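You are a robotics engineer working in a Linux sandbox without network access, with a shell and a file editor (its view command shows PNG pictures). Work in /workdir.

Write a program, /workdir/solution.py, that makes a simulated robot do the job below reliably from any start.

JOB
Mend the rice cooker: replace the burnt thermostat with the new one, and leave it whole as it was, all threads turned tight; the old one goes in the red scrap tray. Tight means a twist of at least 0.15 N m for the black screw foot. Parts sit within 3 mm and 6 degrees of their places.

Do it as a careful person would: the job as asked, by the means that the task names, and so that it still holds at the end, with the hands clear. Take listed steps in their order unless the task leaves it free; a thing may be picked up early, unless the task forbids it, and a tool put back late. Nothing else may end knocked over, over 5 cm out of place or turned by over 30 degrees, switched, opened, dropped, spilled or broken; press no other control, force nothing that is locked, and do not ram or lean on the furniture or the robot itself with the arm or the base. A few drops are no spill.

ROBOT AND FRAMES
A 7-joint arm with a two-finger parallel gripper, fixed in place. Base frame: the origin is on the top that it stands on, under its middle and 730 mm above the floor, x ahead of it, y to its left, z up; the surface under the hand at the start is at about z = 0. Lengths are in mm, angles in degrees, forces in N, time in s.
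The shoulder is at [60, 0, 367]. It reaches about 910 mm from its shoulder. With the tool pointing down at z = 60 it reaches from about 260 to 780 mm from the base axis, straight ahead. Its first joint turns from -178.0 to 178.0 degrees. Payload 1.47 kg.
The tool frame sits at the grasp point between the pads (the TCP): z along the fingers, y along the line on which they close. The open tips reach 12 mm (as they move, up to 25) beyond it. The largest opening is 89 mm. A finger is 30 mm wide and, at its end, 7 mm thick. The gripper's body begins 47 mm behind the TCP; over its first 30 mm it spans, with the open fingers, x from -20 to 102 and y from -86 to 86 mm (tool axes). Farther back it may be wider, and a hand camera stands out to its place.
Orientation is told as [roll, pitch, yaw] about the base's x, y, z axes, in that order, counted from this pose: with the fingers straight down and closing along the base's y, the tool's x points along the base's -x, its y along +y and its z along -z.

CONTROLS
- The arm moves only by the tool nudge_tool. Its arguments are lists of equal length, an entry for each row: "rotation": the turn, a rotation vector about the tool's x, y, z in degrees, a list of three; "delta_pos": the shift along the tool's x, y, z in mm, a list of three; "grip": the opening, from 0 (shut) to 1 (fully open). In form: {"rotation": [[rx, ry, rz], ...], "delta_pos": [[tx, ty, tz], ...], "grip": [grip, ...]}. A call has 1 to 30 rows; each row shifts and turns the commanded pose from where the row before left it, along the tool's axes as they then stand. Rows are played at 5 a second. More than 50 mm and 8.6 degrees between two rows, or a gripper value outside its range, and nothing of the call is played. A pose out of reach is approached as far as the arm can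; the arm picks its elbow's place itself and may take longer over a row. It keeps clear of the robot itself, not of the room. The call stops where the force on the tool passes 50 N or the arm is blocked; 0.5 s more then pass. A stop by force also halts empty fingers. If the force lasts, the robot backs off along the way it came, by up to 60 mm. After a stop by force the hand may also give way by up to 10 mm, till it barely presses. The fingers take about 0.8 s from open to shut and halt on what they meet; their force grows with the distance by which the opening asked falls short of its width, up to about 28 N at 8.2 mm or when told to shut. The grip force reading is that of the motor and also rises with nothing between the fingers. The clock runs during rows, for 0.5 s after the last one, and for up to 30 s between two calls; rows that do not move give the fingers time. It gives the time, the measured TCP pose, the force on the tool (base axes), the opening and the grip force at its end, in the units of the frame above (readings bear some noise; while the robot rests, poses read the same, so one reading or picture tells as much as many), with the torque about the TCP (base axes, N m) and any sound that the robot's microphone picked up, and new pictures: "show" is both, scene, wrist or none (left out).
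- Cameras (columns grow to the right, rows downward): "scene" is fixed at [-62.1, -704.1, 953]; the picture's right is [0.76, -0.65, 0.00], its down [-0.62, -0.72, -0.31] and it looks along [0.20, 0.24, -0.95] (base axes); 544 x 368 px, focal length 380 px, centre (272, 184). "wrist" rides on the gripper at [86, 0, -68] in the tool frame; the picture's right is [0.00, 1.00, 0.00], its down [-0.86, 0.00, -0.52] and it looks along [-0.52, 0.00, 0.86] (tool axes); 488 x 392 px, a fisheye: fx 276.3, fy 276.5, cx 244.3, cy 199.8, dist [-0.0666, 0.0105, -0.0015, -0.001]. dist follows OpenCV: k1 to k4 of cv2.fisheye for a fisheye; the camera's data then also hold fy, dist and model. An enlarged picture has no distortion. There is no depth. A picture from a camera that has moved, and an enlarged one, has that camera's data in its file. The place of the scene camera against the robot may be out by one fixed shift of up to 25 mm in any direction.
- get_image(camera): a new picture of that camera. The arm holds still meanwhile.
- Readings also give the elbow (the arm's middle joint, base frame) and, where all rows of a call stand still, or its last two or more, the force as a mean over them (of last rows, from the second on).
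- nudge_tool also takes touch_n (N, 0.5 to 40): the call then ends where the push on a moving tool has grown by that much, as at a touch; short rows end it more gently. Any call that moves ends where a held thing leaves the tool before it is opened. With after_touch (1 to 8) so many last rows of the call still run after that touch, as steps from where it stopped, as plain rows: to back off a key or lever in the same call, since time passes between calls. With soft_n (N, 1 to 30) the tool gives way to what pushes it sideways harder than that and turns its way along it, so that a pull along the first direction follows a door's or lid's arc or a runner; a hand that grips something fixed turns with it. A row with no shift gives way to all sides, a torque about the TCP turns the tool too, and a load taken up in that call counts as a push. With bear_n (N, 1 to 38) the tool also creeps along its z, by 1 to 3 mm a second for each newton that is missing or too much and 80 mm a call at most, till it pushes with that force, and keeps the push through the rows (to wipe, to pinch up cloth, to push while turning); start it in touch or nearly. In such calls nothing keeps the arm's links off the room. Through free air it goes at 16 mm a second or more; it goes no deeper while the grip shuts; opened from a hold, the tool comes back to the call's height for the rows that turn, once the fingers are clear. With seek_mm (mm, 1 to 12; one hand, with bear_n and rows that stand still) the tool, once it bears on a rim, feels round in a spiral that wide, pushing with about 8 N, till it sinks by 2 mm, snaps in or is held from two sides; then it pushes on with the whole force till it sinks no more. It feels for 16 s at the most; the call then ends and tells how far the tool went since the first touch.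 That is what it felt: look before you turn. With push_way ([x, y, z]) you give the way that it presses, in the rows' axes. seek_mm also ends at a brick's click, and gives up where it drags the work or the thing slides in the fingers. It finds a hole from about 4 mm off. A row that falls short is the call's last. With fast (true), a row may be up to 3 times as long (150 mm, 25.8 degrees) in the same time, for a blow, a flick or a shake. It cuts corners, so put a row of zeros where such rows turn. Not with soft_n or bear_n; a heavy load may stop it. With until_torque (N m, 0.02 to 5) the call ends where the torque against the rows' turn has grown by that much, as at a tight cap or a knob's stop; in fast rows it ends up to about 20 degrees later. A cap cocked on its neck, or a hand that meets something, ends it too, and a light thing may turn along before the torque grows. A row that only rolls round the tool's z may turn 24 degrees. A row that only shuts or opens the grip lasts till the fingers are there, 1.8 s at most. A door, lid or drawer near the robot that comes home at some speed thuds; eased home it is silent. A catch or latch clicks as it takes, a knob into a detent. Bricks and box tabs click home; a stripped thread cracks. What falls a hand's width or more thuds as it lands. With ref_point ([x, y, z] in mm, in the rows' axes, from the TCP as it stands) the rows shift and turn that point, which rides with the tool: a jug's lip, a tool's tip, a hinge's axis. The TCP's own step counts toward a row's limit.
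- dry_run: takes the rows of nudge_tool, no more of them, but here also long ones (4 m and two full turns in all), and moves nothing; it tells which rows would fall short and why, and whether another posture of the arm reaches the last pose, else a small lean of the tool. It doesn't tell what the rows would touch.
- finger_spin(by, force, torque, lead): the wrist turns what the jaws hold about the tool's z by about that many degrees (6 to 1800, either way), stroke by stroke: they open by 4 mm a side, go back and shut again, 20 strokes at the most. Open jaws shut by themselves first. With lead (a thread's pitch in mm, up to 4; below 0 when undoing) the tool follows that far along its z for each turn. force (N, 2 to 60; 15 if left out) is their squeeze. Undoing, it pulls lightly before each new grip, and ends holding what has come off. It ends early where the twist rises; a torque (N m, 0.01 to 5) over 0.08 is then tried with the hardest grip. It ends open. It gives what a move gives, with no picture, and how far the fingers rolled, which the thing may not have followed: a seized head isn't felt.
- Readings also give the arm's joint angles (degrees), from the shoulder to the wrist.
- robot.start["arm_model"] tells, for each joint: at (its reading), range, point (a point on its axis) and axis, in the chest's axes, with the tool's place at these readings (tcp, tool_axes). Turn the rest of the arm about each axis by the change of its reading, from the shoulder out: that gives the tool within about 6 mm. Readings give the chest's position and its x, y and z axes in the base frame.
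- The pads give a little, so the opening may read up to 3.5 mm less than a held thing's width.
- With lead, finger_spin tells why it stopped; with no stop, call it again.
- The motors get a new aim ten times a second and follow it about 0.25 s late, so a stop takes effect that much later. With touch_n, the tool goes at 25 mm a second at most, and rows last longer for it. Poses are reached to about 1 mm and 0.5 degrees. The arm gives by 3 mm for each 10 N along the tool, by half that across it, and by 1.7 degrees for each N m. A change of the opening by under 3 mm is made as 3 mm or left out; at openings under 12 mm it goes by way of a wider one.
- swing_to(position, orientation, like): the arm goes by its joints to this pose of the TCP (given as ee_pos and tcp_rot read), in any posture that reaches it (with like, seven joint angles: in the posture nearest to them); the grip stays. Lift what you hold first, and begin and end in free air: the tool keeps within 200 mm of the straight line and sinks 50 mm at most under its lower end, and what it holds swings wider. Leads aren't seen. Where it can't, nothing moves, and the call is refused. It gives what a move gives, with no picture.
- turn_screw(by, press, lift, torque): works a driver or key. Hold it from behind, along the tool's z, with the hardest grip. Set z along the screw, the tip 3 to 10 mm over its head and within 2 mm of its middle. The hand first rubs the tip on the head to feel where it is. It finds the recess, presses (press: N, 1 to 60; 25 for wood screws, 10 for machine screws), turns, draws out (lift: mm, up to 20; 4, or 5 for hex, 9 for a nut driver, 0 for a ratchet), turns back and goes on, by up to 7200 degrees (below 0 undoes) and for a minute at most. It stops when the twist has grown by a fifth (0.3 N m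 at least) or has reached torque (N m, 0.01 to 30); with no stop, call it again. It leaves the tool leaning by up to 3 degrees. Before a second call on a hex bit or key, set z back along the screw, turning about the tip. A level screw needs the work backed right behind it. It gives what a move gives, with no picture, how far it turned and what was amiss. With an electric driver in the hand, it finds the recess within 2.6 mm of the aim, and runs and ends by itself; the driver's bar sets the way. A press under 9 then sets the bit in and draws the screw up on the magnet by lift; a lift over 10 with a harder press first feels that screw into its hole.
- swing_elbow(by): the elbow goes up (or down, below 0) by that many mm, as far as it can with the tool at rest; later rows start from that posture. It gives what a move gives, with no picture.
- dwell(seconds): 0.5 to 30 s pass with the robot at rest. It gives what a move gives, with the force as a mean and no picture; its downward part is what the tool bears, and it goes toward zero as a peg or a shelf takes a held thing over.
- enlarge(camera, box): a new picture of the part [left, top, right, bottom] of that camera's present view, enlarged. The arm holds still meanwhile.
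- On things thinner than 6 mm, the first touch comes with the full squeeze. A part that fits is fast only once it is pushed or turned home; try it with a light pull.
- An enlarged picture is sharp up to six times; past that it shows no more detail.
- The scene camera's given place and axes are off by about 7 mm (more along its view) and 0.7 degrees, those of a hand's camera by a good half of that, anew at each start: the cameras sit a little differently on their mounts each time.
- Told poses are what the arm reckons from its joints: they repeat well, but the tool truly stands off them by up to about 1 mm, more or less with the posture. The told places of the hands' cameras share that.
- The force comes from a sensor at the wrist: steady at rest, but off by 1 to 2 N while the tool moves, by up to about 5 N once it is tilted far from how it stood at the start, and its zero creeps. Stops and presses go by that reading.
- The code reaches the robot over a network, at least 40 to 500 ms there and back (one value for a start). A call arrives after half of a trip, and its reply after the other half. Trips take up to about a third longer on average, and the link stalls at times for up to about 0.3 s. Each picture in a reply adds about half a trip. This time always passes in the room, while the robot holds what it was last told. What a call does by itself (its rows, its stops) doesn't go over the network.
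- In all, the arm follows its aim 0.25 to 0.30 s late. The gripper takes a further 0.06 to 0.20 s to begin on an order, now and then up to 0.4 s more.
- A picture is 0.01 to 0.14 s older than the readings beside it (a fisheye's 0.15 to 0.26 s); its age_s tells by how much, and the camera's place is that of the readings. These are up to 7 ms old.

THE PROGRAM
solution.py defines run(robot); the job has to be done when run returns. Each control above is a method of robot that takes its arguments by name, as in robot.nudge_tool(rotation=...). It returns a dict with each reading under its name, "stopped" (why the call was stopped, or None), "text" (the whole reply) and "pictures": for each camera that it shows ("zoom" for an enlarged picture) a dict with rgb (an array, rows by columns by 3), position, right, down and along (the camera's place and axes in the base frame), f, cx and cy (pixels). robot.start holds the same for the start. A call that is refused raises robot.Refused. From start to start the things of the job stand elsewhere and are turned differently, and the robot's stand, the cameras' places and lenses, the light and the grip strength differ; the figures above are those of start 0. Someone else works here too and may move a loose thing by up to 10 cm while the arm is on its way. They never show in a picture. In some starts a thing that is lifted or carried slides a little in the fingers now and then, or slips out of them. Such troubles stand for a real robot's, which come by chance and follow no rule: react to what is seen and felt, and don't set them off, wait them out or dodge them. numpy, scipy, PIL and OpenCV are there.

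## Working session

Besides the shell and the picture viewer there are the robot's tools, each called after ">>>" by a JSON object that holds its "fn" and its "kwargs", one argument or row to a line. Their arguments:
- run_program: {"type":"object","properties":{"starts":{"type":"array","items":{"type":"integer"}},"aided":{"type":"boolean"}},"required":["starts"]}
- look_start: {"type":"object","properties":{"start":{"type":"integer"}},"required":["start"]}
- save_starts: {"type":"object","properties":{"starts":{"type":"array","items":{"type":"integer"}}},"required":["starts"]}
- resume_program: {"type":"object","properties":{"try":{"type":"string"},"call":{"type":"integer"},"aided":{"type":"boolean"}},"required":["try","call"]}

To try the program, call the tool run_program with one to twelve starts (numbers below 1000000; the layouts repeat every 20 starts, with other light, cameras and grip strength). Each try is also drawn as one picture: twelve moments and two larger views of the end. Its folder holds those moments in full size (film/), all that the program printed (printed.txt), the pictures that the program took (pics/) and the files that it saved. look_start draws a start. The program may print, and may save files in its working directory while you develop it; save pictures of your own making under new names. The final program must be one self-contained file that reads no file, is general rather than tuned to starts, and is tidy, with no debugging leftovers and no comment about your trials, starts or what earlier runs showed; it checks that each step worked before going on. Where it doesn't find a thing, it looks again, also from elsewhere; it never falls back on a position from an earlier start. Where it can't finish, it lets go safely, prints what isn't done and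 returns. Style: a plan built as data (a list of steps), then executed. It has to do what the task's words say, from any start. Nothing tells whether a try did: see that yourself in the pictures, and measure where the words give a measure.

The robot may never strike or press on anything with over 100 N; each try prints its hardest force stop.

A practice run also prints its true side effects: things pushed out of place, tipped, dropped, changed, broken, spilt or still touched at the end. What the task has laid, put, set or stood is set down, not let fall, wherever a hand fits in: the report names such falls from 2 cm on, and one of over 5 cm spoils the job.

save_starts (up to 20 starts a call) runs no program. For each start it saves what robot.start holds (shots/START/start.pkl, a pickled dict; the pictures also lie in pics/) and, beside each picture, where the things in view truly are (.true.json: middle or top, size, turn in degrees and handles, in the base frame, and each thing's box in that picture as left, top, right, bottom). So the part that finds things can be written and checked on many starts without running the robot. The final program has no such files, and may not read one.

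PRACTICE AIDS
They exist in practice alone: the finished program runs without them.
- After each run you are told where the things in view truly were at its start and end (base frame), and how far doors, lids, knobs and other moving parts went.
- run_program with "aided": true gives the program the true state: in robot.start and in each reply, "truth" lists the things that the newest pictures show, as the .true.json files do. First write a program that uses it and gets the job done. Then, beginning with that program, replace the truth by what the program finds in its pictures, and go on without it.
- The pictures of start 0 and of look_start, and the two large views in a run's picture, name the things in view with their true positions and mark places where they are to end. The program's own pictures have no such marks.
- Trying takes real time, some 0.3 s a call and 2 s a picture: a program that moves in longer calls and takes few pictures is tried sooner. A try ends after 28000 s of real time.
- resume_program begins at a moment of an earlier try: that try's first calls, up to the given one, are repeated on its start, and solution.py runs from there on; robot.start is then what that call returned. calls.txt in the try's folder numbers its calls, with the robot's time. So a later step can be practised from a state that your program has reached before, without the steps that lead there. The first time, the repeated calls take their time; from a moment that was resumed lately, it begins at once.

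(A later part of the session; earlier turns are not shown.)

```bash
cd /workdir && cat src/25_shapes.py src/40_bench.py; cat dev/stress.py dev/debug.py dev/resume.py dev/build.sh
```

```text
# ---------------------------------------------------------------- the parts

# How far a part may be from a guess: three shifts and three turns.
SLIDING = np.array([3, 3, 0, 0, 0, 4])
LOOSE = np.array([1.5, 1.5, 3, 3, 3, 3])
NESTED = np.array([0.9, 0.9, 1.5, 1.5, 1.5, 3])
ON_THREAD = np.array([0.4, 0.4, 3, 0, 0, 0])
SLANTING = np.array([3, 3, 6, 12, 12, 5])
IN_FINGERS = np.array([0.6, 0.6, 2, 0.7, 1.5, 2])

STUDS = [STUD_CIRCLE * heading(k)[:2] for k in (0, 120, 240)]
CLAMPS = [(x, y) for x in (-72, 72) for y in (-69, 69)]

# Upright columns (x, y, radius, top) that cover the cooker in its cradle, and what rises from its shell and its plate.
CRADLE = ([(0, 0, 88, 112), (0, 0, 75, 131), (-76, 0, 34, 80)]
          + [(x, y, 21, CLAMP_TOP) for x, y in CLAMPS]
          + [(x, y, 14, 6) for x in (-91, 91) for y in np.linspace(-82, 82, 9)]
          + [(x, y, 14, 6) for x in np.linspace(-68, 68, 7) for y in (-82, 82)])
ON_SHELL = [(0, 0, 21, 126)] + [(x, y, 14, 131) for x, y in STUDS]
ON_PLATE = ([(x, y, radius, top) for x, y in STUDS for radius, top in ((7.5, 109), (4, 122))]
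            + [(0, y, radius, top) for y in (-36, 36) for radius, top in ((5.8, 99), (3, 107))]
            + [(*90 * heading(k)[:2], 7, 89) for k in range(0, 360, 5)])
STACK = [(0, 0, 20, 86), (0, 0, 12, 97)]

# Where a fallen part may lie off the table: round a place, on levels (height, radius), among columns.
Perch = namedtuple("Perch", "place levels uprights")
PLATE_LEVELS = [(THERMOSTAT_SEAT, 8)] + [(z, 80) for z in np.linspace(HEATER_PLATE, BRIDGE_SEAT, 4)]
BENCH_LEVELS = [(z, 110) for z in (6.5, 15, 23.5, 31)]

SLOTS = [oblong(34, 48, -1, 1, 23, 1, yaw, spacing=4.5) for yaw in range(0, 360, 15)]
KNOB = (0, 0, 20.5, 23, 37)
FEET = [(x, y, 13.2, 22, 39) for x, y in STUDS]
VENTS = Shape(SLOTS, drums=[KNOB] + [(x, y, 15.5, 22, 48) for x, y in STUDS])
CLOSED_SHELL = Shape(SLOTS + [ring(13.4, z, 1, stud, 24) for stud in STUDS for z in (23.3, 38.8)], drums=[KNOB] + FEET)
STUD_TIP = Shape([ring(2.2, 10, count=24)], flanks=[(3, 1, 9, 0)])
OPEN_COOKER = Shape([ring(86.1, -1, count=60), ring(83, -1, count=60)] + [ring(7, 20.2, 0, stud, 20) for stud in STUDS],
                    drums=[(x, y, 3, 20, 33) for x, y in STUDS])


@dataclass(frozen=True, eq=False)
class Kind:
    """A sort of part in one way of resting. Its frame is level and lies under its middle, on what bears it."""
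    shape: Shape
    radius: float
    height: float
    period: float = 0           # the turn after which it looks the same; 0 for a round one
    redness: tuple = (-9, 9)    # bounds on how much redder than the table it is ...
    patches: tuple = ((0, 0, 0),)   # ... at these points
    width: float = 0            # across the fingers
    opening: float = 0
    grip_height: float = 0      # of the TCP
    entry: float = 0            # how far over its seat it first meets the cooker
    stop: float = 0             # how far over its seat it comes to rest before it is turned or pressed home
    window: float = 180         # how far from the bridge's line the hand may face inside the cooker
    share: float = 0.5          # of its edges that a picture has to bear out
    doubt: float = 0            # how much better than the upright shape a picture has to bear this one out
    righting: float = 0         # if it is overturned: the hand's tilt at which it is let go to tip it up ...
    handle: float = 0           # ... and how far from its middle it is gripped for that
    nudge: float = 0            # if it stands on edge: how far a finger has to push it toward +y to fall upright

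    @property
    def yaws(self):
        """The turns at which it has to be looked for."""
        step = math.degrees(2.5 / min(self.radius, 50))
        return np.arange(0, self.period or step, step)


FOOT = Kind(Shape([ring(13.4, 0.4, 1), ring(13.4, 15.8), ring(10.5, 19)],
                  drums=[(0, 0, 13.2, 0, 15.8), (0, 0, 10.3, 0, 19)], flanks=[(13.4, 0, 16, 1)]),
            radius=14, height=19, width=27.5, opening=38, grip_height=27.5, entry=11, stop=6, share=0.66)
SHELL = Kind(Shape(SLOTS + [ring(3.75, 23, 0, stud, 20) for stud in STUDS], drums=[KNOB]),
             radius=87, height=37, period=120, width=39.5, opening=56, grip_height=49, entry=13, share=0.6)
BRIDGE = Kind(Shape([oblong(-46, 46, -9, 9, 2), ring(3, 2, 0, (36, 0), 12), ring(3, 2, 0, (-36, 0), 12)]
                    + [line((-32 * k, -y * k, 9), (32 * k, -y * k, 9), y < 9) for y in (7.7, 9) for k in (-1, 1)],
                    boxes=[((-32, -9, 0), (32, -7.7, 9)), ((-32, 7.7, 0), (32, 9, 9))]),
              radius=47, height=9, period=180, patches=((-20, 0, 2), (0, 0, 2), (20, 0, 2)),
              redness=(0.3, 9), width=18.2, opening=32, grip_height=26, entry=8, stop=1, share=0.62)
SPRING = Kind(Shape([ring(11.6, 0.5), ring(10.4, 10.9)] + [ring(11.8, z) for z in (2.5, 4.3, 6.1, 7.9, 10.6)],
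                    drums=[(0, 0, 11.4, 0, 10.2)], flanks=[(11.8, 1, 10.5, 0)]),
              radius=12.5, height=12, width=25, opening=38, grip_height=26.5, entry=6, window=21, share=0.55)
TABS = [oblong(15.5, 19, -2.5, 2.5, 22, 0, yaw, spacing=1.7) for yaw in range(0, 360, 90)]
NUB = [ring(9, 22, count=24), ring(7.5, 27, count=24)]
THERMOSTAT = Kind(Shape([ring(20, 20.8), ring(19, 22)] + NUB + TABS,
                        drums=[(0, 0, 19.8, 0, 20.8), (0, 0, 8.8, 22, 25.5)], flanks=[(20, 6, 21, 0)]),
                  radius=20, height=27, period=90, patches=tuple(at(13 * heading(k), 22) for k in range(0, 360, 30)),
                  redness=(-9, 0.2), width=39.8, opening=51, grip_height=34, entry=7, window=21)
BURNT_THERMOSTAT = replace(THERMOSTAT, redness=(0.2, 9))
TRAY = Kind(Shape([line(a, b) for x, y, z in ((55, 42.5, 24), (55, 42.5, 1)) for a, b in
                   (((-45, -y, z), (45, -y, z)), ((-45, y, z), (45, y, z)),
                    ((-x, -32, z), (-x, 32, z)), ((x, -32, z), (x, 32, z)))],
                  boxes=[((-54.5, -42, 0), (54.5, 42, 23.5))]),
            radius=66, height=25, period=180, redness=(0.45, 9),
            patches=tuple((x, y, 20) for x in (-45, 0, 45) for y in (-32, 32)), share=0.4)


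def overturned(kind, shape, **changes):
    redness = kind.redness if kind is BRIDGE else (-9, 9)
    return replace(kind, shape=shape, **{"redness": redness, "doubt": 0.1, **changes})


def lying(kind, shape, middle, **changes):
    """A round part on its side, with its top toward +x; `middle` is the height of its widest stretch."""
    return overturned(kind, shape.tipped("y", 90, (-middle, 0, kind.width / 2)), height=kind.width, period=360,
                      radius=math.hypot(kind.radius, middle), righting=55, **changes)


def inverted(kind, shape, period=0, righting=55, handle=0):
    shape = shape.tipped("y", 180, (0, 0, kind.height))
    return overturned(kind, shape, period=period, righting=righting, handle=handle)


FALLEN_FOOT = Shape([ring(13.4, 0), ring(13.4, 15.8), ring(10.5, 19), ring(4.2, 0, -1, count=24)],
                    drums=FOOT.shape.drums, flanks=FOOT.shape.flanks)
FALLEN_THERMOSTAT = Shape([ring(18.8, 0), ring(20, 1.2), ring(20, 20.8)] + NUB,
                          drums=[(0, 0, 18.6, 0, 22), (0, 0, 19.8, 1.2, 20.8), (0, 0, 7.3, 22, 27)],
                          flanks=[(20, 1, 21, 0)])
FALLEN_BRIDGE = Shape([oblong(-46, 46, -9, 9, 0), ring(3, 0, 0, (36, 0), 12), ring(3, 0, 0, (-36, 0), 12)]
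                      + [line((-32, y, 9), (32, y, 9)) for y in (-9, 9)]
                      + [line((x, y, 2), (x, y, 9)) for x in (-32, 32) for y in (-9, 9)]
                      + [line((x, y, 2), (1.44 * x, y, 2)) for x in (-32, 32) for y in (-9, 9)],
                      boxes=[((-46, -8.9, 0), (46, 8.9, 2)), *BRIDGE.shape.boxes])
OVERTURNED = {
    FOOT: [lying(FOOT, FALLEN_FOOT, 8), inverted(FOOT, FALLEN_FOOT)],
    SPRING: [lying(SPRING, SPRING.shape, 6, doubt=0.04, share=0.62)],
    BRIDGE: [inverted(BRIDGE, FALLEN_BRIDGE, period=180, righting=78, handle=24),
             overturned(BRIDGE, FALLEN_BRIDGE.tipped("x", 90, (0, 4.5, 9)), height=18, period=360, width=9,
                        grip_height=37, nudge=24)],
    THERMOSTAT: [lying(THERMOSTAT, FALLEN_THERMOSTAT, 11, share=0.53), inverted(THERMOSTAT, FALLEN_THERMOSTAT)]}
OVERTURNED[BURNT_THERMOSTAT] = OVERTURNED[THERMOSTAT]


class Part:
    """A thing, how and where it was last seen, and where it sits in the cooker's frame."""

    def __init__(self, kind, seat=None):
        self.sort, self.kind, self.seat = kind, kind, seat
        self.pose = None

    @property
    def kinds(self):
        """The ways in which it can rest."""
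        return [self.sort, *OVERTURNED.get(self.sort, ())]

    @property
    def on_bench(self):
        return self.pose is not None and self.pose.place[2] < TRAY_FLOOR + 1

    def columns(self):
        """Upright columns (x, y, radius, top) that cover it."""
        if self.kind is TRAY:
            rows = [(x, y, 2, 25) for x, y in oblong(-53.5, 53.5, -41, 41, 0, spacing=5)[:, :2]]
        elif self.sort is BRIDGE:
            rows = [(x, 0, 10, 9) for x in range(-40, 41, 10)]
        elif self.kind is SHELL:
            rows = [(0, 0, 87, 23), (0, 0, 20, 37)]
        else:
            rows = [(0, 0, self.kind.radius, self.kind.height)]
        return [(*self.pose.carry([x, y, 0])[:2], radius, self.pose.place[2] + top) for x, y, radius, top in rows]


def hole_contrast(pose, view):
    """How much darker than their surroundings a picture is where a loose shell's three holes should be."""
    tones = [sample(view.tone, view.project(pose.carry([at(stud, 23), *ring(6.5, 23, 0, stud, 8)[:, :3]]))).mean(-1)
             for stud in STUDS]
    return sum(max(0, tone[1:].min() - tone[0]) for tone in tones)


def blocked(kind, pose, view):
    """Whether coils show where an upright spring would have its hole."""
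    if kind is not SPRING:
        return False
    hole, coils = (view.ripple(pose.carry(ring(radius, 6)[:, :3]), 1).mean() for radius in (2, 11))
    return hole > 0.7 * coils


def right_way_round(cooker, views):
    """The shell looks the same three ways round; the cradle's four black clamps tell how the inside lies."""
    tops = np.vstack([ring(9, CLAMP_TOP - SHELL_SEAT, 0, clamp, 8)[:, :3] for clamp in CLAMPS])
    return min((cooker.turned(yaw) for yaw in (0, 120, 240)),
               key=lambda pose: sum(sample(view.tone, view.project(pose.carry(tops))).mean() for view in views))


def best_fit(kind, guess, spread, view):
    """The level pose near the guess that a picture best bears out, and the share of edges that it does."""
    def refine(start):
        return fit(kind.shape, start, [view], SLIDING * [1, 1, 1, 1, 1, kind.period > 0], (2, 1, 0.6))

    starts = search(kind.shape, [view], plane(guess.place, spread, 1.5, guess.place[2]), guess.yaw + kind.yaws)
    pose, share = best_of(map(refine, starts), (guess, 0))
    if kind is SPRING:      # along the line of sight, one coil passes for the next
        sight_line = at(view.place - pose.place, 0) / max(1.0, apart(view.place, pose.place))
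        pose, share = best_of(refine(pose.moved(k * sight_line)) for k in np.linspace(-6, 6, 17))
    if kind is SHELL:
        phases = [pose.turned(yaw) for yaw in range(0, 120, 15)]
        pose, share = refine(max(phases, key=lambda phase: hole_contrast(phase, view)))
    return upright(pose.place, pose.place[2], guess.yaw + wrap(pose.yaw - guess.yaw, kind.period or 1)), share


def fallen_fits(kind, perch, views, coiled):
    """Fits (kind, pose, share) on every level of a perch, both lying flat and at a slant."""
    for height, radius in perch.levels:
        grid = plane(perch.place, radius, 1 if coiled else 2, height)
        free = (distances(grid, perch.place) < radius) & (gap_to(grid, perch.uprights) > 0)
        if coiled:
            ripple = free * np.min([view.ripple(grid + [0, 0, kind.height / 2], 3.5) for view in views], 0)
            starts = search(kind.shape, views, grid, kind.yaws, ripple > 0.7 * ripple.max(), 1, 12)
        else:
            starts = [start for view in views for start in search(kind.shape, [view], grid, kind.yaws, free, 3, 6)]
        for start, freedom in itertools.product(starts, (SLIDING, SLANTING)):
            yield kind, *fit(kind.shape, start, views, freedom)


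# ---------------------------------------------------------------- the bench


class Bench:
    """A map of the bare table, and the columns that stand on it."""
    STEP, HALF = 5.0, 1100.0

    def __init__(self):
        self.grid = plane((0, 0), self.HALF, self.STEP, 0)
        self.bare = np.zeros(self.grid.shape[:2], bool)
        self.depth, self.top = np.zeros(self.bare.shape), np.zeros(self.bare.shape)
        self.tint = 0.0

    def add(self, view):
        table, uv = bare_table(view), view.project(self.grid)
        if table.any():
            self.tint = redness(np.median(view.smooth[table > 0], axis=0))
        near = np.linalg.norm(self.grid - view.place, axis=-1) < 2 * view.place[2]
        self.open_up(near & view.sees(uv) & (sample(table, uv) > 0))

    def know(self, xy, radius):
        """Takes a known thing off the map; its columns stand for it from now on."""
        self.open_up(distances(self.grid, xy) < radius)

    def open_up(self, cells):
        self.bare |= cells
        bare = ndimage.binary_closing(self.bare) & (np.abs(self.grid).max(-1) > STAND_HALF_WIDTH)
        self.depth = self.STEP * (ndimage.distance_transform_edt(bare) - ndimage.distance_transform_edt(~bare))
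        self.top = ndimage.binary_fill_holes(bare).astype(float)

    def read(self, layer, points):
        cells = (np.asarray(points)[..., :2] + self.HALF) / self.STEP
        return ndimage.map_coordinates(layer, np.moveaxis(cells, -1, 0), order=1, mode="nearest")

    def room(self, points):
        """The distance from anything unknown; below zero inside it."""
        return self.read(self.depth, points)

    def on_top(self, points):
        """Which points are on bare table, or have it all round them."""
        return self.read(self.top, points) > 0.5


def redness(colour):
    return np.log((colour[..., 0] + 3) / (colour[..., 2] + 3))


def gap_to(points, columns):
    """The distance of each point from the nearest of the columns."""
    x, y, radius, top = np.array(columns).T
    aside = np.hypot(points[..., None, 0] - x, points[..., None, 1] - y) - radius
    above = points[..., None, 2] - top
    outside = np.hypot(np.maximum(aside, 0), np.maximum(above, 0))
    return (outside + np.minimum(np.maximum(aside, above), 0)).min(-1)


# ======== practice only: lets carried parts go, to exercise the recovery
import random as _rnd
_DROP = dict(rows=None, job=None)
_play0 = Arm.play
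def _play(self, poses, **options):
    job = _DROP["job"]
    if _DROP["rows"] is None or options or not (self.held and job.carried) or len(poses) < 2:
        return _play0(self, poses, **options)
    if _DROP["rows"] >= len(poses):
        _DROP["rows"] -= len(poses)
        return _play0(self, poses, **options)
    k, _DROP["rows"] = _DROP["rows"], None
    chunk = poses[:k + 2]
    rows = [a.inverse() @ b for a, b in zip([self.aim] + chunk, chunk)]
    wide = self.held + 7
    self.now = self.robot.nudge_tool(rotation=[Rotation.from_matrix(r.axes).as_rotvec(degrees=True).round(5).tolist() for r in rows],
        delta_pos=[r.place.round(5).tolist() for r in rows], grip=[(self.opening if i < k else wide) / FULL_OPENING for i in range(len(rows))])
    self.aim, self.held, self.opening = self.tool, None, wide
    self.rest(4)
    raise Trouble(f"LET GO at {apart(self.tool.place, job.cooker.place):.0f} from the middle, z {self.tool.place[2]:.0f}")
Arm.play = _play
def _run0(robot):
    job = _DROP["job"] = Job(robot)
    _rnd.seed(int(np.asarray(robot.start["pictures"]["wrist"]["rgb"]).sum()))
    again = [PLAN[5], PLAN[6], PLAN[9], PLAN[10]]
    steps = [(s, 0) for s in PLAN[:5]] + [(s, 0.55) for s in PLAN[5:11] + again + PLAN[11:13]]
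    for (action, name), p in steps:
        _DROP["rows"] = _rnd.randint(0, 9 if action in ("take_off", "scrap") else 15) if _rnd.random() < p else None
        if not job.do(action, name):
            print("FAILED", action, name)
            break
    _DROP["rows"] = None
    job.arm.rise(SURVEY_HEIGHT)


# ======== development instrumentation (not part of the final program)
import pickle as _pk, time as _tm, traceback as _tb
_LOG = open("log.txt", "w")
_FITS = []
_J = {}
def _log(*a):
    print(*a, file=_LOG, flush=True)
def _f(a, n=1):
    return "[" + " ".join(f"{x:.{n}f}" for x in np.ravel(a)) + "]"
def _P(p):
    return "None" if p is None else f"{_f(p.place,2)} yaw {p.yaw:.1f} lean {p.lean:.1f}"
class _D(dict):
    def __missing__(s, k):
        return next(v for q, v in s.items() if q.shape is k.shape and q.redness == k.redness)
_KN = _D({FOOT: "foot", SHELL: "shell", BRIDGE: "bridge", SPRING: "spring", THERMOSTAT: "new", BURNT_THERMOSTAT: "burnt", TRAY: "tray"})
for _k, _vs in OVERTURNED.items():
    for _v in _vs:
        if _k is not BURNT_THERMOSTAT:
            _KN[_v] = _KN[_k] + ("-side" if _v.nudge else "-lying" if _v.period == 360 else "-inv")
_TN = {"foot": "screw foot", "shell": "base shell", "bridge": "bridge", "spring": "spring", "new": "new thermo", "burnt": "burnt thermo", "tray": "scrap tray"}
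def _truth(kn, near):
    ts = [t for t in _J.get("truth", []) if _TN[kn.split("-")[0]] in t["name"] or "-" in kn and kn[:3] == "new" and "thermo" in t["name"]]
    if not ts:
        return ""
    t = min(ts, key=lambda t: apart(t.get("centre", t.get("top")), near))
    return f"TRUE {t.get('centre', t.get('top'))} z0 {t.get('foot_top_z',[0])[0]} yaw {t['yaw']} tilt {t.get('tilt')}"
class _Rob:
    def __init__(s, r):
        s.r, s.start, s.Refused, s.n = r, r.start, r.Refused, 0
    def __getattr__(s, name):
        def call(**k):
            o = getattr(s.r, name)(**k)
            s.n += 1
            if "truth" in o:
                _J["truth"] = o["truth"]
            if "ee_pos" in o:
                extra = " ".join(l for l in o["text"].splitlines() if l.startswith("heard") or "out of reach" in l)
                j = o["joint angles"]
                _log(f"   #{s.n} {name[:5]} n{len(k.get('grip', []))} t{o['t']:.0f} p{_f(o['ee_pos'])} r{_f(o['tcp_rot'])} F{_f(o.get('mean force', o['ft_force']))} Tz{o['wrist_torque'][2]} w{o['grip_width']} g{o['gripper_force']} j3 {j[2]:.0f} j7 {j[6]:.0f}",
                     {a: b for a, b in k.items() if a not in ("rotation", "delta_pos", "grip")} or "", (o["stopped"] or "")[:60], extra[:150])
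            else:
                _log(f"   #{s.n} {name} {k.get('box','')}")
            _J["n"] = s.n
            return o
        return call
_view0 = Arm.view
def _view(self, picture):
    v = _view0(self, picture)
    v.n, v.tool, v.width, v.truth = _J.get("n", 0), self.tool, self.now["grip_width"], _J.get("truth")
    return v
Arm.view = _view
_m0 = Job.matches
def _m(self, kind, pose, share, view):
    ok = _m0(self, kind, pose, share, view)
    c = np.median(sample(view.smooth, view.project(pose.carry(kind.patches))), axis=0)
    import sys
    who = sys._getframe(1).f_code.co_name
    who = sys._getframe(2).f_code.co_name if who == "note" else who
    _log(f"  SEE {who} {_KN[kind]} #{view.n} share {share:.2f} red {redness(c) - self.bench.tint:.2f} {'ok' if ok else 'NO'} {_P(pose)}", _truth(_KN[kind], pose.place))
    _FITS.append(dict(who=who, kind=_KN[kind], n=view.n, place=pose.place, axes=pose.axes, share=share, ok=ok, width=view.width, mount=self.arm.mount, truth=view.truth, cooker=(self.cooker.place, self.cooker.axes)))
    return ok
Job.matches = _m
def _wrap(name, after=None):
    f0 = getattr(Job, name)
    def f(self, *a, **k):
        nm = [n for n, p in self.parts.items() if any(p is x for x in a)]
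        if after is None:
            _log(f" > {name} {nm}")
        before = self.hold
        r = f0(self, *a, **k)
        if after:
            after(self, r, before, *a)
        return r
    setattr(Job, name, f)
for _n in ("survey", "take_off", "scrap", "put_in", "clip_on", "screw_on", "recover", "hunt", "pick", "park", "insert", "tighten", "release", "start_thread", "screw_home", "turn_over", "make_room", "retrieve"):
    _wrap(_n)
_fit0 = fit
def fit(*a, **k):
    r = _fit0(*a, **k)
    _J.setdefault("fits", []).append((r, a[2][0]))
    del _J["fits"][:-12]
    return r
def _ch(self, r, before):
    v = _J["fits"][-1][1]
    pose = self.arm.tool @ self.hold
    kn = _KN[self.carried.kind]
    share = max(x[1] for x, w in _J["fits"] if w is v)
    d = before.inverse() @ self.hold
    _log(f"  HOLD {kn} #{v.n} share {share:.2f} hold {_f(self.hold.place,2)} change {_f(self.hold.place - before.place,2)} rot {_f(Rotation.from_matrix(self.hold.axes @ before.axes.T).as_rotvec(degrees=True))} world {_P(pose)}", _truth(kn, pose.place))
    _FITS.append(dict(who="hold", kind=kn, n=v.n, place=pose.place, axes=pose.axes, share=share, ok=True, width=v.width, mount=self.arm.mount, truth=v.truth, before=(before.place, before.axes), tool=(self.arm.tool.place, self.arm.tool.axes)))
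_wrap("check_hold", _ch)
_wrap("measure_cooker", lambda self, r, b, *a: _log(f"  COOKER {_P(self.cooker)} shares {[round(x[1], 2) for x, w in _J['fits'][-2:]]}"))
_wrap("measure_stud", lambda self, r, b, *a: _log(f"  STUD {_P(a[0].seat)} share {_J['fits'][-1][0][1]:.2f}"))
_wrap("free_spot", lambda self, r, b, *a: _log(f"  SPOT {_KN[a[0].kind]} {_f(r)}"))
_wrap("seated", lambda self, r, b, *a: _log(f"  SEATED {r} {_P(self.seat(a[0]).inverse() @ a[0].pose) if a[0].pose else ''}"))
_wrap("turning_place", lambda self, r, b, *a: _log(f"  TURNPLACE {_P(r)} roll {wrap(bearing(r.place) - r.yaw):.0f} clear", [round(self.clearance(st, hand_points(a[0].kind.opening, w), self.columns(a[0]))) for st, w in zip(tipping(a[0].kind, r), (0, 1))]))
_bf0 = best_fit
def best_fit(*a):
    r = _bf0(*a)
    _J.setdefault("bf", []).append(f"{_KN[a[0]]} {r[1]:.2f}")
    return r
_wrap("sight", lambda self, r, b, *a: _log("      alts", *_J.pop("bf")) if a[0].sort in OVERTURNED else _J.pop("bf"))
_STATES = []
_do0 = Job.do
def _do(self, action, name):
    if self.cooker is not None:
        pp = lambda p: None if p is None else (p.place, p.axes)
        _STATES.append(dict(n=_J.get("n"), step=(action, name), mount=self.arm.mount, cooker=pp(self.cooker), ways=(0,), bare=np.packbits(self.bench.bare), tint=self.bench.tint,
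            parts={k: (_KN[p.kind], pp(p.pose), pp(p.seat)) for k, p in self.parts.items()}))
        _pk.dump(_STATES, open("states.pkl", "wb"))
    return _do0(self, action, name)
Job.do = _do
def _restore(robot, st):
    r = _Rob(robot)
    r.start = r.nudge_tool(rotation=[[0, 0, 0]], delta_pos=[[0, 0, 0]], grip=[robot.start.get("grip_width", 60) / 88.7], show="wrist")
    job = Job(r); up = lambda p: None if p is None else Pose(*p)
    job.arm.opening = r.start["grip_width"]
    way = upright((0, 0), 0, st["ways"][0])
    job.arm.mount, job.cooker, job.bench.tint = st["mount"], up(st["cooker"]) @ way, st["tint"]
    job.bench.open_up(np.unpackbits(st["bare"])[:job.bench.bare.size].reshape(job.bench.bare.shape) > 0)
    for k, (kn, pose, seat) in st["parts"].items():
        p = job.parts[k]; p.pose, p.seat = up(pose), seat and way.inverse() @ up(seat); p.kind = {v: q for q, v in _KN.items()}[kn]
    return job
_print0 = print
def _pr(*a, **k):
    _print0(*a, **k)
    if "file" not in k:
        _print0("!!", *a, file=_LOG, flush=True)
print = _pr
_run0 = run
def run(robot):
    t0 = _tm.process_time()
    try:
        _run0(_Rob(robot))
    except Exception:
        print(_tb.format_exc()[-900:])
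    print("cpu", round(_tm.process_time() - t0))
    _pk.dump(_FITS, open("fits.pkl", "wb"))
"""resume.py RUN STATE_INDEX BODY_FILE: builds solution.py with a restored job; BODY defines body(job, robot)."""
import sys,pickle,base64,zlib,subprocess
run,k,body=sys.argv[1],int(sys.argv[2]),sys.argv[3]
S=pickle.load(open(f'/workdir/runs/{run}/states.pkl','rb'))
print([(i,s['n'],s['step'][1]) for i,s in enumerate(S)])
blob=base64.b64encode(zlib.compress(pickle.dumps(S[k]))).decode()
open('/tmp/extra.py','w').write(f'''
import base64,zlib
_ST=_pk.loads(zlib.decompress(base64.b64decode("{blob}")))
{open(body).read()}
def run(robot):
    try:
        job=_restore(robot,_ST)
        body(job,job.robot)
    except Exception:
        print(_tb.format_exc()[-900:])
    _pk.dump(_FITS, open("fits.pkl", "wb"))
''')
subprocess.run(['/workdir/dev/build.sh','dev/debug.py','/tmp/extra.py'])
#!/bin/bash
cd /workdir
cat src/*.py "$@" > solution.py
python -c "import ast;ast.parse(open('solution.py').read())" && wc -l solution.py
```

```bash
cd /workdir && cat dev/holes.py; python dev/holes.py 047 2>&1 | awk '$3=="spring" && $4>0.5' | sort -k8 -n | tail -50
```

```text
import pickle,glob,sys,json,numpy as np,cv2
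sys.path.insert(0,'/workdir/dev'); from pic import picmap
exec(''.join(open(f).read() for f in sorted(glob.glob('/workdir/src/*.py'))))
def load(run):
    pm=picmap(run)
    for F in pickle.load(open(f'/workdir/runs/{run}/fits.pkl','rb')):
        if F['kind'].startswith('spring') and F['n'] in pm:
            f=pm[F['n']]; d=json.load(open(f[:-3]+'json')); d['rgb']=cv2.imread(f)[...,::-1]
            yield F,View(d,F['mount']),f
if __name__=='__main__':
  for d in sorted(glob.glob(f'/workdir/runs/{sys.argv[1]}*')):
    for F,v,f in load(d.split('/')[-1]):
        p=Pose(F['place'],F['axes'])
        h,c=(v.ripple(p.carry(ring(r,6)[:,:3]),1).mean() for r in (2,11))
        print(f.split('/')[-1],F['who'],F['kind'],round(F['share'],2),F['ok'],f'{h:.2f} {c:.2f} {h/c:.2f}')
636_zoom.png sight spring 0.67 True 0.10 0.34 0.30
615_zoom.png sight spring 0.93 True 0.11 0.35 0.32
334_zoom.png hold spring 0.87 True 0.13 0.37 0.34
337_zoom.png hold spring 0.84 True 0.12 0.36 0.34
342_zoom.png hold spring 0.8 True 0.13 0.36 0.35
534_zoom.png sight spring 0.91 True 0.13 0.35 0.36
332_zoom.png hold spring 0.86 True 0.14 0.37 0.37
361_zoom.png sight spring 0.71 True 0.12 0.33 0.37
660_zoom.png sight spring 0.71 True 0.12 0.33 0.37
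346_zoom.png sight spring 0.51 False 0.13 0.33 0.39
441_zoom.png hold spring 0.84 True 0.14 0.36 0.39
1124_zoom.png sight spring 0.51 False 0.01 0.02 0.40
658_zoom.png sight spring 0.55 True 0.13 0.33 0.40
363_zoom.png sight spring 0.68 True 0.13 0.32 0.41
370_zoom.png sight spring 0.62 True 0.13 0.32 0.41
715_zoom.png hold spring 0.83 True 0.15 0.36 0.41
628_zoom.png hold spring 0.8 True 0.15 0.36 0.42
669_zoom.png hold spring 0.83 True 0.15 0.35 0.43
762_zoom.png sight spring 0.72 True 0.13 0.31 0.43
601_zoom.png hold spring 0.87 True 0.16 0.35 0.44
641_zoom.png sight spring 0.7 True 0.16 0.34 0.46
562_zoom.png hold spring 0.79 True 0.17 0.35 0.48
612_zoom.png sight spring 0.7 True 0.15 0.31 0.48
344_zoom.png sight spring 0.65 True 0.16 0.33 0.50
373_zoom.png sight spring 0.66 True 0.16 0.31 0.51
431_zoom.png sight spring 0.8 True 0.14 0.27 0.51
544_zoom.png hold spring 0.8 True 0.19 0.36 0.51
678_zoom.png sight_fallen spring 0.6 True 0.16 0.30 0.51
828_zoom.png sight spring 0.51 False 0.02 0.03 0.52
643_zoom.png sight spring 0.71 True 0.17 0.32 0.53
628_zoom.png sight spring 0.54 False 0.14 0.26 0.54
728_zoom.png sight spring 0.74 True 0.15 0.28 0.54
486_zoom.png sight spring 0.82 True 0.18 0.32 0.55
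760_zoom.png sight spring 0.7 True 0.16 0.30 0.55
775_zoom.png hold spring 0.82 True 0.20 0.35 0.55
552_zoom.png sight spring 0.81 True 0.15 0.27 0.57
683_zoom.png sight spring 0.84 True 0.18 0.31 0.57
627_zoom.png hold spring 0.83 True 0.20 0.35 0.58
625_zoom.png hold spring 0.89 True 0.21 0.35 0.59
480_zoom.png hold spring 0.85 True 0.22 0.35 0.63
515_zoom.png sight_fallen spring 0.85 True 0.22 0.34 0.63
577_zoom.png sight spring 0.85 True 0.21 0.33 0.64
473_zoom.png in_cooker spring 0.53 False 0.18 0.27 0.67
428_zoom.png sight_fallen spring 0.57 True 0.16 0.23 0.68
766_zoom.png sight spring 0.82 True 0.21 0.31 0.68
459_zoom.png sight_fallen spring 0.65 True 0.19 0.28 0.69
479_zoom.png hold spring 0.81 True 0.24 0.35 0.69
619_zoom.png sight spring 0.84 True 0.22 0.31 0.69
495_zoom.png hold spring 0.84 True 0.25 0.34 0.73
693_zoom.png hold spring 0.78 True 0.26 0.35 0.75
```

```bash
cd /workdir && grep -v '^   #' runs/047_start301/log.txt | cut -c1-220 | tail -90
```

```text
  SEE sight spring-lying #1124 share 0.37 red 0.05 NO [325.22 96.90 0.00] yaw 144.7 lean 0.0 TRUE [508.0, 197.0, 78.0] z0 72.0 yaw 1.0 tilt 180
      alts spring 0.37 spring-lying 0.37
  SEE sight spring-lying #1125 share 0.34 red 0.05 NO [607.45 66.97 0.00] yaw 32.0 lean 0.0 TRUE [508.0, 197.0, 78.0] z0 72.0 yaw 1.0 tilt 180
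      alts spring 0.35 spring-lying 0.34
  SEE sight spring #1126 share 0.32 red 1.35 NO [797.69 116.50 0.00] yaw -0.1 lean 0.0 TRUE [508.0, 197.0, 78.0] z0 72.0 yaw 1.0 tilt 180
      alts spring 0.32 spring-lying 0.28
      alts spring 0.42 spring-lying 0.27
  SEE sight spring-lying #1131 share 0.39 red 0.07 NO [497.03 593.38 0.00] yaw 178.3 lean 0.0 TRUE [508.0, 197.0, 78.0] z0 72.0 yaw 1.0 tilt 180
      alts spring 0.33 spring-lying 0.39
  SEE sight spring-lying #1132 share 0.35 red 0.03 NO [325.15 101.92 0.00] yaw 122.6 lean 0.0 TRUE [508.0, 197.0, 78.0] z0 72.0 yaw 1.0 tilt 180
      alts spring 0.42 spring-lying 0.35
  SEE sight spring-lying #1135 share 0.36 red 0.02 NO [595.45 70.36 0.00] yaw 122.4 lean 0.0 TRUE [508.0, 197.0, 78.0] z0 72.0 yaw 1.0 tilt 180
      alts spring 0.37 spring-lying 0.36
  SEE sight spring-lying #1136 share 0.34 red -0.02 NO [372.82 376.80 0.00] yaw 41.6 lean 0.0 TRUE [508.0, 197.0, 78.0] z0 72.0 yaw 1.0 tilt 180
      alts spring 0.39 spring-lying 0.34
  SEE sight spring-lying #1137 share 0.33 red 0.01 NO [324.83 101.48 0.00] yaw 132.4 lean 0.0 TRUE [508.0, 197.0, 78.0] z0 72.0 yaw 1.0 tilt 180
      alts spring 0.40 spring-lying 0.33
      alts spring 0.38 spring-lying 0.41
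  SEE sight spring-lying #1141 share 0.35 red -0.02 NO [338.79 95.80 0.00] yaw 31.9 lean 0.0 TRUE [508.0, 197.0, 78.0] z0 72.0 yaw 1.0 tilt 180
      alts spring 0.41 spring-lying 0.35
      alts spring 0.40 spring-lying 0.37
  SEE sight spring-lying #1145 share 0.37 red 0.04 NO [324.11 97.73 0.00] yaw 158.3 lean 0.0 TRUE [508.0, 197.0, 78.0] z0 72.0 yaw 1.0 tilt 180
      alts spring 0.36 spring-lying 0.37
  SEE sight spring-lying #1146 share 0.31 red 0.03 NO [594.39 72.14 0.00] yaw 111.9 lean 0.0 TRUE [508.0, 197.0, 78.0] z0 72.0 yaw 1.0 tilt 180
      alts spring 0.38 spring-lying 0.31
  SEE sight spring #1147 share 0.30 red 0.98 NO [772.27 118.22 0.00] yaw -0.1 lean 0.0 TRUE [508.0, 197.0, 78.0] z0 72.0 yaw 1.0 tilt 180
      alts spring 0.30 spring-lying 0.27
  SEE sight spring #1150 share 0.40 red -0.02 NO [325.84 98.13 0.00] yaw -0.1 lean 0.0 TRUE [508.0, 197.0, 78.0] z0 72.0 yaw 1.0 tilt 180
      alts spring 0.40 spring-lying 0.39
      alts spring 0.43 spring-lying 0.41
      alts spring 0.41 spring-lying 0.36
  SEE sight spring-lying #1155 share 0.48 red 0.01 NO [326.15 106.63 0.00] yaw 72.7 lean 0.0 TRUE [508.0, 197.0, 78.0] z0 72.0 yaw 1.0 tilt 180
      alts spring 0.43 spring-lying 0.48
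  SEE sight spring-lying #1156 share 0.33 red 0.09 NO [368.45 387.68 0.00] yaw 85.9 lean 0.0 TRUE [508.0, 197.0, 78.0] z0 72.0 yaw 1.0 tilt 180
      alts spring 0.42 spring-lying 0.33
      alts spring 0.55 spring-lying 0.51
      alts spring 0.43 spring-lying 0.36
  SEE sight spring #1162 share 0.31 red 1.38 NO [787.23 124.21 0.00] yaw -0.1 lean 0.0 TRUE [508.0, 197.0, 78.0] z0 72.0 yaw 1.0 tilt 180
      alts spring 0.31 spring-lying 0.33
  SEE sight spring #1163 share 0.40 red 0.27 NO [225.30 133.04 0.00] yaw -0.1 lean 0.0 TRUE [508.0, 197.0, 78.0] z0 72.0 yaw 1.0 tilt 180
      alts spring 0.40 spring-lying 0.38
  SEE sight spring-lying #1166 share 0.34 red 0.03 NO [331.81 100.26 0.00] yaw 115.4 lean 0.0 TRUE [508.0, 197.0, 78.0] z0 72.0 yaw 1.0 tilt 180
      alts spring 0.42 spring-lying 0.34
  SEE sight spring-lying #1167 share 0.33 red 1.19 NO [794.99 105.03 0.00] yaw -81.2 lean 0.0 TRUE [508.0, 197.0, 78.0] z0 72.0 yaw 1.0 tilt 180
      alts spring 0.35 spring-lying 0.33
  SEE sight spring-lying #1168 share 0.24 red 0.03 NO [592.53 66.92 0.00] yaw 155.0 lean 0.0 TRUE [508.0, 197.0, 78.0] z0 72.0 yaw 1.0 tilt 180
      alts spring 0.40 spring-lying 0.24
  SEE sight spring-lying #1171 share 0.37 red 0.01 NO [331.37 103.91 0.00] yaw -109.7 lean 0.0 TRUE [508.0, 197.0, 78.0] z0 72.0 yaw 1.0 tilt 180
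      alts spring 0.36 spring-lying 0.37
  SEE sight spring-lying #1172 share 0.39 red 0.02 NO [596.23 74.89 0.00] yaw -72.8 lean 0.0 TRUE [508.0, 197.0, 78.0] z0 72.0 yaw 1.0 tilt 180
      alts spring 0.31 spring-lying 0.39
      alts spring 0.41 spring-lying 0.32
      alts spring 0.43 spring-lying 0.49
  SEE sight spring-lying #1178 share 0.27 red 0.12 NO [468.13 499.71 0.00] yaw 7.7 lean 0.0 TRUE [508.0, 197.0, 78.0] z0 72.0 yaw 1.0 tilt 180
      alts spring 0.32 spring-lying 0.27
  SEE sight spring-lying #1179 share 0.32 red 0.03 NO [363.84 391.29 0.00] yaw 112.5 lean 0.0 TRUE [508.0, 197.0, 78.0] z0 72.0 yaw 1.0 tilt 180
      alts spring 0.38 spring-lying 0.32
  SEE sight spring-lying #1182 share 0.32 red 0.03 NO [767.02 127.14 0.00] yaw -7.9 lean 0.0 TRUE [508.0, 197.0, 78.0] z0 72.0 yaw 1.0 tilt 180
      alts spring 0.35 spring-lying 0.32
  SEE sight spring-lying #1183 share 0.34 red 0.00 NO [333.16 99.88 0.00] yaw 114.7 lean 0.0 TRUE [508.0, 197.0, 78.0] z0 72.0 yaw 1.0 tilt 180
      alts spring 0.41 spring-lying 0.34
  SEE sight spring-lying #1184 share 0.35 red -0.01 NO [248.72 129.14 0.00] yaw 176.8 lean 0.0 TRUE [508.0, 197.0, 78.0] z0 72.0 yaw 1.0 tilt 180
      alts spring 0.40 spring-lying 0.35
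  SEE sight spring-lying #1187 share 0.26 red 0.02 NO [590.90 66.98 0.00] yaw 162.0 lean 0.0 TRUE [508.0, 197.0, 78.0] z0 72.0 yaw 1.0 tilt 180
      alts spring 0.43 spring-lying 0.26
  SEE sight spring-lying #1188 share 0.38 red 0.00 NO [337.87 92.21 0.00] yaw 18.1 lean 0.0 TRUE [508.0, 197.0, 78.0] z0 72.0 yaw 1.0 tilt 180
      alts spring 0.40 spring-lying 0.38
  SEE sight spring-lying #1189 share 0.42 red 1.40 NO [785.77 107.55 0.00] yaw -91.4 lean 0.0 TRUE [508.0, 197.0, 78.0] z0 72.0 yaw 1.0 tilt 180
      alts spring 0.32 spring-lying 0.42
  SEE sight spring-lying #1192 share 0.47 red 0.03 NO [607.24 68.57 0.00] yaw 8.8 lean 0.0 TRUE [508.0, 197.0, 78.0] z0 72.0 yaw 1.0 tilt 180
      alts spring 0.34 spring-lying 0.47
  SEE sight spring-lying #1193 share 0.43 red 0.01 NO [323.39 109.12 0.00] yaw -42.2 lean 0.0 TRUE [508.0, 197.0, 78.0] z0 72.0 yaw 1.0 tilt 180
      alts spring 0.40 spring-lying 0.43
  SEE sight spring-lying #1194 share 0.43 red 1.28 NO [789.45 106.64 0.00] yaw -88.6 lean 0.0 TRUE [508.0, 197.0, 78.0] z0 72.0 yaw 1.0 tilt 180
      alts spring 0.34 spring-lying 0.43
      alts spring 0.39 spring-lying 0.34
  SEE sight spring-lying #1198 share 0.37 red -0.04 NO [337.49 92.57 0.00] yaw 31.6 lean 0.0 TRUE [508.0, 197.0, 78.0] z0 72.0 yaw 1.0 tilt 180
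      alts spring 0.45 spring-lying 0.37
  SEE sight spring-lying #1199 share 0.46 red 0.07 NO [454.92 559.70 0.00] yaw 165.9 lean 0.0 TRUE [508.0, 197.0, 78.0] z0 72.0 yaw 1.0 tilt 180
      alts spring 0.27 spring-lying 0.46
 > retrieve ['spring']
  SEE sight_fallen spring-lying #1205 share 0.44 red 0.06 NO [441.76 130.51 15.00] yaw -97.0 lean 0.0 TRUE [508.0, 197.0, 78.0] z0 72.0 yaw 1.0 tilt 180
  SEE sight_fallen spring-lying #1209 share 0.40 red 0.11 NO [430.82 137.89 31.00] yaw 52.2 lean 0.0 TRUE [508.0, 197.0, 78.0] z0 72.0 yaw 1.0 tilt 180
 > retrieve ['spring']
  SEE sight_fallen spring-lying #1214 share 0.44 red 0.02 NO [497.54 71.71 1.77] yaw 53.9 lean 2.6 TRUE [508.0, 197.0, 78.0] z0 72.0 yaw 1.0 tilt 180
  SEE sight_fallen spring-lying #1218 share 0.43 red 0.02 NO [498.44 69.85 15.00] yaw 53.4 lean 0.0 TRUE [508.0, 197.0, 78.0] z0 72.0 yaw 1.0 tilt 180
!! put_in spring: it is nowhere to be seen
 > recover []
!! FAILED put_in spring
!! cpu 410
```

```bash
cd /workdir && for r in runs/047_start3*; do echo == $r; grep -v '^   #' $r/log.txt | grep -B1 'alts spring 0\.[6-9]' | grep -v '^--' | cut -c1-170 | paste - - | grep -v 'sight spring #.* ok' | cut -c1-260; done | head -60
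```

```text
== runs/047_start300
== runs/047_start301
      alts spring 0.38 spring-lying 0.26	      alts spring 0.69 spring-lying 0.50
      alts spring 0.39 spring-lying 0.30	      alts spring 0.66 spring-lying 0.48
      alts spring 0.33 spring-lying 0.37	      alts spring 0.64 spring-lying 0.49
      alts spring 0.30 spring-lying 0.38	      alts spring 0.67 spring-lying 0.48
== runs/047_start302
== runs/047_start303
== runs/047_start304
== runs/047_start305
== runs/047_start306
== runs/047_start307
  SEE sight spring-lying #399 share 0.76 red -0.01 ok [26.80 -559.89 0.00] yaw 167.3 lean 0.0 TRUE [26.0, -557.0, 6.0] z0 0.0 yaw 95.0 tilt 0	      alts spring 0.94 spring-lying 0.76
== runs/047_start308
== runs/047_start309
== runs/047_start310
== runs/047_start311
      alts spring 0.38 spring-lying 0.32	      alts spring 0.62 spring-lying 0.48
  SEE sight spring-lying #399 share 0.65 red 0.06 ok [495.39 134.27 0.00] yaw -125.7 lean 0.0 TRUE [502.0, 141.0, 6.0] z0 0.0 yaw -155.0 tilt 0	      alts spring 0.83 spring-lying 0.65
  SEE sight spring-lying #535 share 0.34 red 0.01 NO [465.71 145.75 0.00] yaw 170.1 lean 0.0 TRUE [469.0, 148.0, 6.0] z0 0.0 yaw 14.0 tilt 0	      alts spring 0.61 spring-lying 0.34
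      alts spring 0.67 spring-lying 0.39	  SEE sight spring-lying #548 share 0.69 red 0.06 ok [468.07 144.88 0.00] yaw 35.0 lean 0.0 TRUE [469.0, 148.0, 6.0] z0 0.0 yaw 14.0 tilt 0
      alts spring 0.71 spring-lying 0.40	  SEE sight spring-lying #603 share 0.63 red 0.07 ok [427.65 42.12 0.00] yaw -19.7 lean 0.0 TRUE [422.0, 47.0, 6.0] z0 0.0 yaw 14.0 tilt 180
      alts spring 0.84 spring-lying 0.63	
```

```bash
cd /workdir && grep -v '^   #' runs/047_start301/log.txt | grep -v 'SEE sight spring.* NO\|alts' | cut -c1-200 | tail -70
```

```text
  SEATED False [-27.54 19.25 -5.00] yaw -179.9 lean 0.0
  COOKER [480.24 216.87 89.00] yaw 89.8 lean 0.0 shares [0.1, 0.92]
  SEE in_cooker spring #749 share 0.22 red 0.86 NO [480.12 216.86 86.61] yaw 179.8 lean 0.6 TRUE [508.0, 197.0, 78.0] z0 72.0 yaw 1.0 tilt 180
 > retrieve ['spring']
  SEE sight_fallen spring-lying #755 share 0.37 red 0.09 NO [450.02 157.47 72.00] yaw -103.9 lean 0.0 TRUE [508.0, 197.0, 78.0] z0 72.0 yaw 1.0 tilt 180
  SEE sight_fallen spring-lying #759 share 0.45 red 0.04 NO [407.60 190.50 72.00] yaw -144.1 lean 0.0 TRUE [508.0, 197.0, 78.0] z0 72.0 yaw 1.0 tilt 180
 > hunt ['spring']
 > retrieve ['spring']
  SEE sight_fallen spring-lying #846 share 0.43 red 0.05 NO [450.67 123.10 17.06] yaw 77.7 lean 1.9 TRUE [508.0, 197.0, 78.0] z0 72.0 yaw 1.0 tilt 180
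  SEE sight_fallen spring-lying #850 share 0.41 red 0.51 NO [512.37 129.06 31.00] yaw 101.6 lean 0.0 TRUE [508.0, 197.0, 78.0] z0 72.0 yaw 1.0 tilt 180
 > retrieve ['spring']
  SEE sight_fallen spring-lying #855 share 0.34 red 0.18 NO [503.19 66.06 6.50] yaw -138.6 lean 0.0 TRUE [508.0, 197.0, 78.0] z0 72.0 yaw 1.0 tilt 180
  SEE sight_fallen spring-lying #859 share 0.29 red 0.13 NO [462.41 -44.78 23.50] yaw -175.6 lean 0.0 TRUE [508.0, 197.0, 78.0] z0 72.0 yaw 1.0 tilt 180
!! put_in spring: it is nowhere to be seen
 > recover []
 > put_in ['spring']
  COOKER [480.13 216.99 89.00] yaw 89.8 lean 0.0 shares [0.11, 0.88]
  SEE in_cooker spring #865 share 0.26 red 0.87 NO [479.92 217.13 86.27] yaw 179.8 lean 0.3 TRUE [508.0, 197.0, 78.0] z0 72.0 yaw 1.0 tilt 180
  SEATED False [-27.70 19.44 -5.00] yaw -179.9 lean 0.0
  COOKER [480.19 217.09 89.00] yaw 89.8 lean 0.0 shares [0.12, 0.87]
  SEE in_cooker spring #868 share 0.26 red 0.87 NO [479.90 217.28 86.32] yaw 179.8 lean 0.1 TRUE [508.0, 197.0, 78.0] z0 72.0 yaw 1.0 tilt 180
 > retrieve ['spring']
  SEE sight_fallen spring-lying #874 share 0.46 red 0.08 NO [432.96 166.74 70.48] yaw -134.0 lean 5.7 TRUE [508.0, 197.0, 78.0] z0 72.0 yaw 1.0 tilt 180
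  SEE sight_fallen spring-lying #878 share 0.41 red 0.06 NO [423.68 164.74 72.00] yaw -150.7 lean 0.0 TRUE [508.0, 197.0, 78.0] z0 72.0 yaw 1.0 tilt 180
 > hunt ['spring']
 > retrieve ['spring']
  SEE sight_fallen spring-lying #965 share 0.48 red -0.06 NO [436.90 141.38 25.24] yaw 71.9 lean 3.6 TRUE [508.0, 197.0, 78.0] z0 72.0 yaw 1.0 tilt 180
  SEE sight_fallen spring-lying #969 share 0.38 red 0.06 NO [440.64 135.65 6.50] yaw 72.1 lean 0.0 TRUE [508.0, 197.0, 78.0] z0 72.0 yaw 1.0 tilt 180
 > retrieve ['spring']
  SEE sight_fallen spring-lying #974 share 0.40 red -0.01 NO [466.76 104.44 13.98] yaw 101.2 lean 1.6 TRUE [508.0, 197.0, 78.0] z0 72.0 yaw 1.0 tilt 180
  SEE sight_fallen spring-lying #978 share 0.34 red 0.16 NO [487.57 16.00 33.27] yaw -60.1 lean 2.8 TRUE [508.0, 197.0, 78.0] z0 72.0 yaw 1.0 tilt 180
!! put_in spring: it is nowhere to be seen
 > recover []
 > put_in ['spring']
  COOKER [480.18 216.58 89.00] yaw 89.8 lean 0.0 shares [0.1, 0.9]
  SEE in_cooker spring #984 share 0.29 red 0.91 NO [479.72 216.60 85.84] yaw 179.8 lean 0.6 TRUE [508.0, 197.0, 78.0] z0 72.0 yaw 1.0 tilt 180
  SEATED False [-27.66 19.02 -5.00] yaw -179.9 lean 0.0
  COOKER [480.23 216.63 89.00] yaw 89.8 lean 0.0 shares [0.1, 0.9]
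  SEE in_cooker spring #987 share 0.32 red 0.90 NO [479.62 216.77 85.88] yaw 179.8 lean 0.4 TRUE [508.0, 197.0, 78.0] z0 72.0 yaw 1.0 tilt 180
 > retrieve ['spring']
  SEE sight_fallen spring-lying #993 share 0.43 red 0.17 NO [487.06 148.00 69.30] yaw -89.0 lean 0.7 TRUE [508.0, 197.0, 78.0] z0 72.0 yaw 1.0 tilt 180
  SEE sight_fallen spring #997 share 0.41 red 0.11 NO [491.79 145.24 89.76] yaw 0.2 lean 1.0 TRUE [508.0, 197.0, 78.0] z0 72.0 yaw 1.0 tilt 180
 > hunt ['spring']
 > retrieve ['spring']
  SEE sight_fallen spring-lying #1087 share 0.53 red 0.02 NO [567.69 150.89 -4.89] yaw 0.2 lean 2.5 TRUE [508.0, 197.0, 78.0] z0 72.0 yaw 1.0 tilt 180
  SEE sight_fallen spring-lying #1091 share 0.48 red 0.34 NO [565.19 158.90 15.00] yaw -134.7 lean 0.0 TRUE [508.0, 197.0, 78.0] z0 72.0 yaw 1.0 tilt 180
 > retrieve ['spring']
  SEE sight_fallen spring-lying #1096 share 0.43 red 0.16 NO [509.16 60.29 6.08] yaw 42.7 lean 1.2 TRUE [508.0, 197.0, 78.0] z0 72.0 yaw 1.0 tilt 180
  SEE sight_fallen spring-lying #1100 share 0.40 red -0.02 NO [530.32 -48.14 6.50] yaw 144.9 lean 0.0 TRUE [508.0, 197.0, 78.0] z0 72.0 yaw 1.0 tilt 180
!! put_in spring: it is nowhere to be seen
 > recover []
 > put_in ['spring']
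  COOKER [480.32 216.98 89.00] yaw 89.8 lean 0.0 shares [0.13, 0.93]
  SEE in_cooker spring #1106 share 0.23 red 0.88 NO [479.91 217.27 86.84] yaw 179.8 lean 0.6 TRUE [508.0, 197.0, 78.0] z0 72.0 yaw 1.0 tilt 180
  SEATED False [-27.51 19.43 -5.00] yaw -179.9 lean 0.0
  COOKER [480.55 216.98 89.00] yaw 89.8 lean 0.0 shares [0.14, 0.92]
  SEE in_cooker spring #1109 share 0.25 red 0.87 NO [480.20 217.14 86.94] yaw 179.8 lean 0.6 TRUE [508.0, 197.0, 78.0] z0 72.0 yaw 1.0 tilt 180
 > retrieve ['spring']
  SEE sight_fallen spring #1115 share 0.35 red 0.04 NO [508.92 214.13 99.00] yaw -1.0 lean 0.0 TRUE [508.0, 197.0, 78.0] z0 72.0 yaw 1.0 tilt 180
 > hunt ['spring']
 > retrieve ['spring']
  SEE sight_fallen spring-lying #1205 share 0.44 red 0.06 NO [441.76 130.51 15.00] yaw -97.0 lean 0.0 TRUE [508.0, 197.0, 78.0] z0 72.0 yaw 1.0 tilt 180
  SEE sight_fallen spring-lying #1209 share 0.40 red 0.11 NO [430.82 137.89 31.00] yaw 52.2 lean 0.0 TRUE [508.0, 197.0, 78.0] z0 72.0 yaw 1.0 tilt 180
 > retrieve ['spring']
  SEE sight_fallen spring-lying #1214 share 0.44 red 0.02 NO [497.54 71.71 1.77] yaw 53.9 lean 2.6 TRUE [508.0, 197.0, 78.0] z0 72.0 yaw 1.0 tilt 180
  SEE sight_fallen spring-lying #1218 share 0.43 red 0.02 NO [498.44 69.85 15.00] yaw 53.4 lean 0.0 TRUE [508.0, 197.0, 78.0] z0 72.0 yaw 1.0 tilt 180
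!! put_in spring: it is nowhere to be seen
 > recover []
!! FAILED put_in spring
!! cpu 410
```

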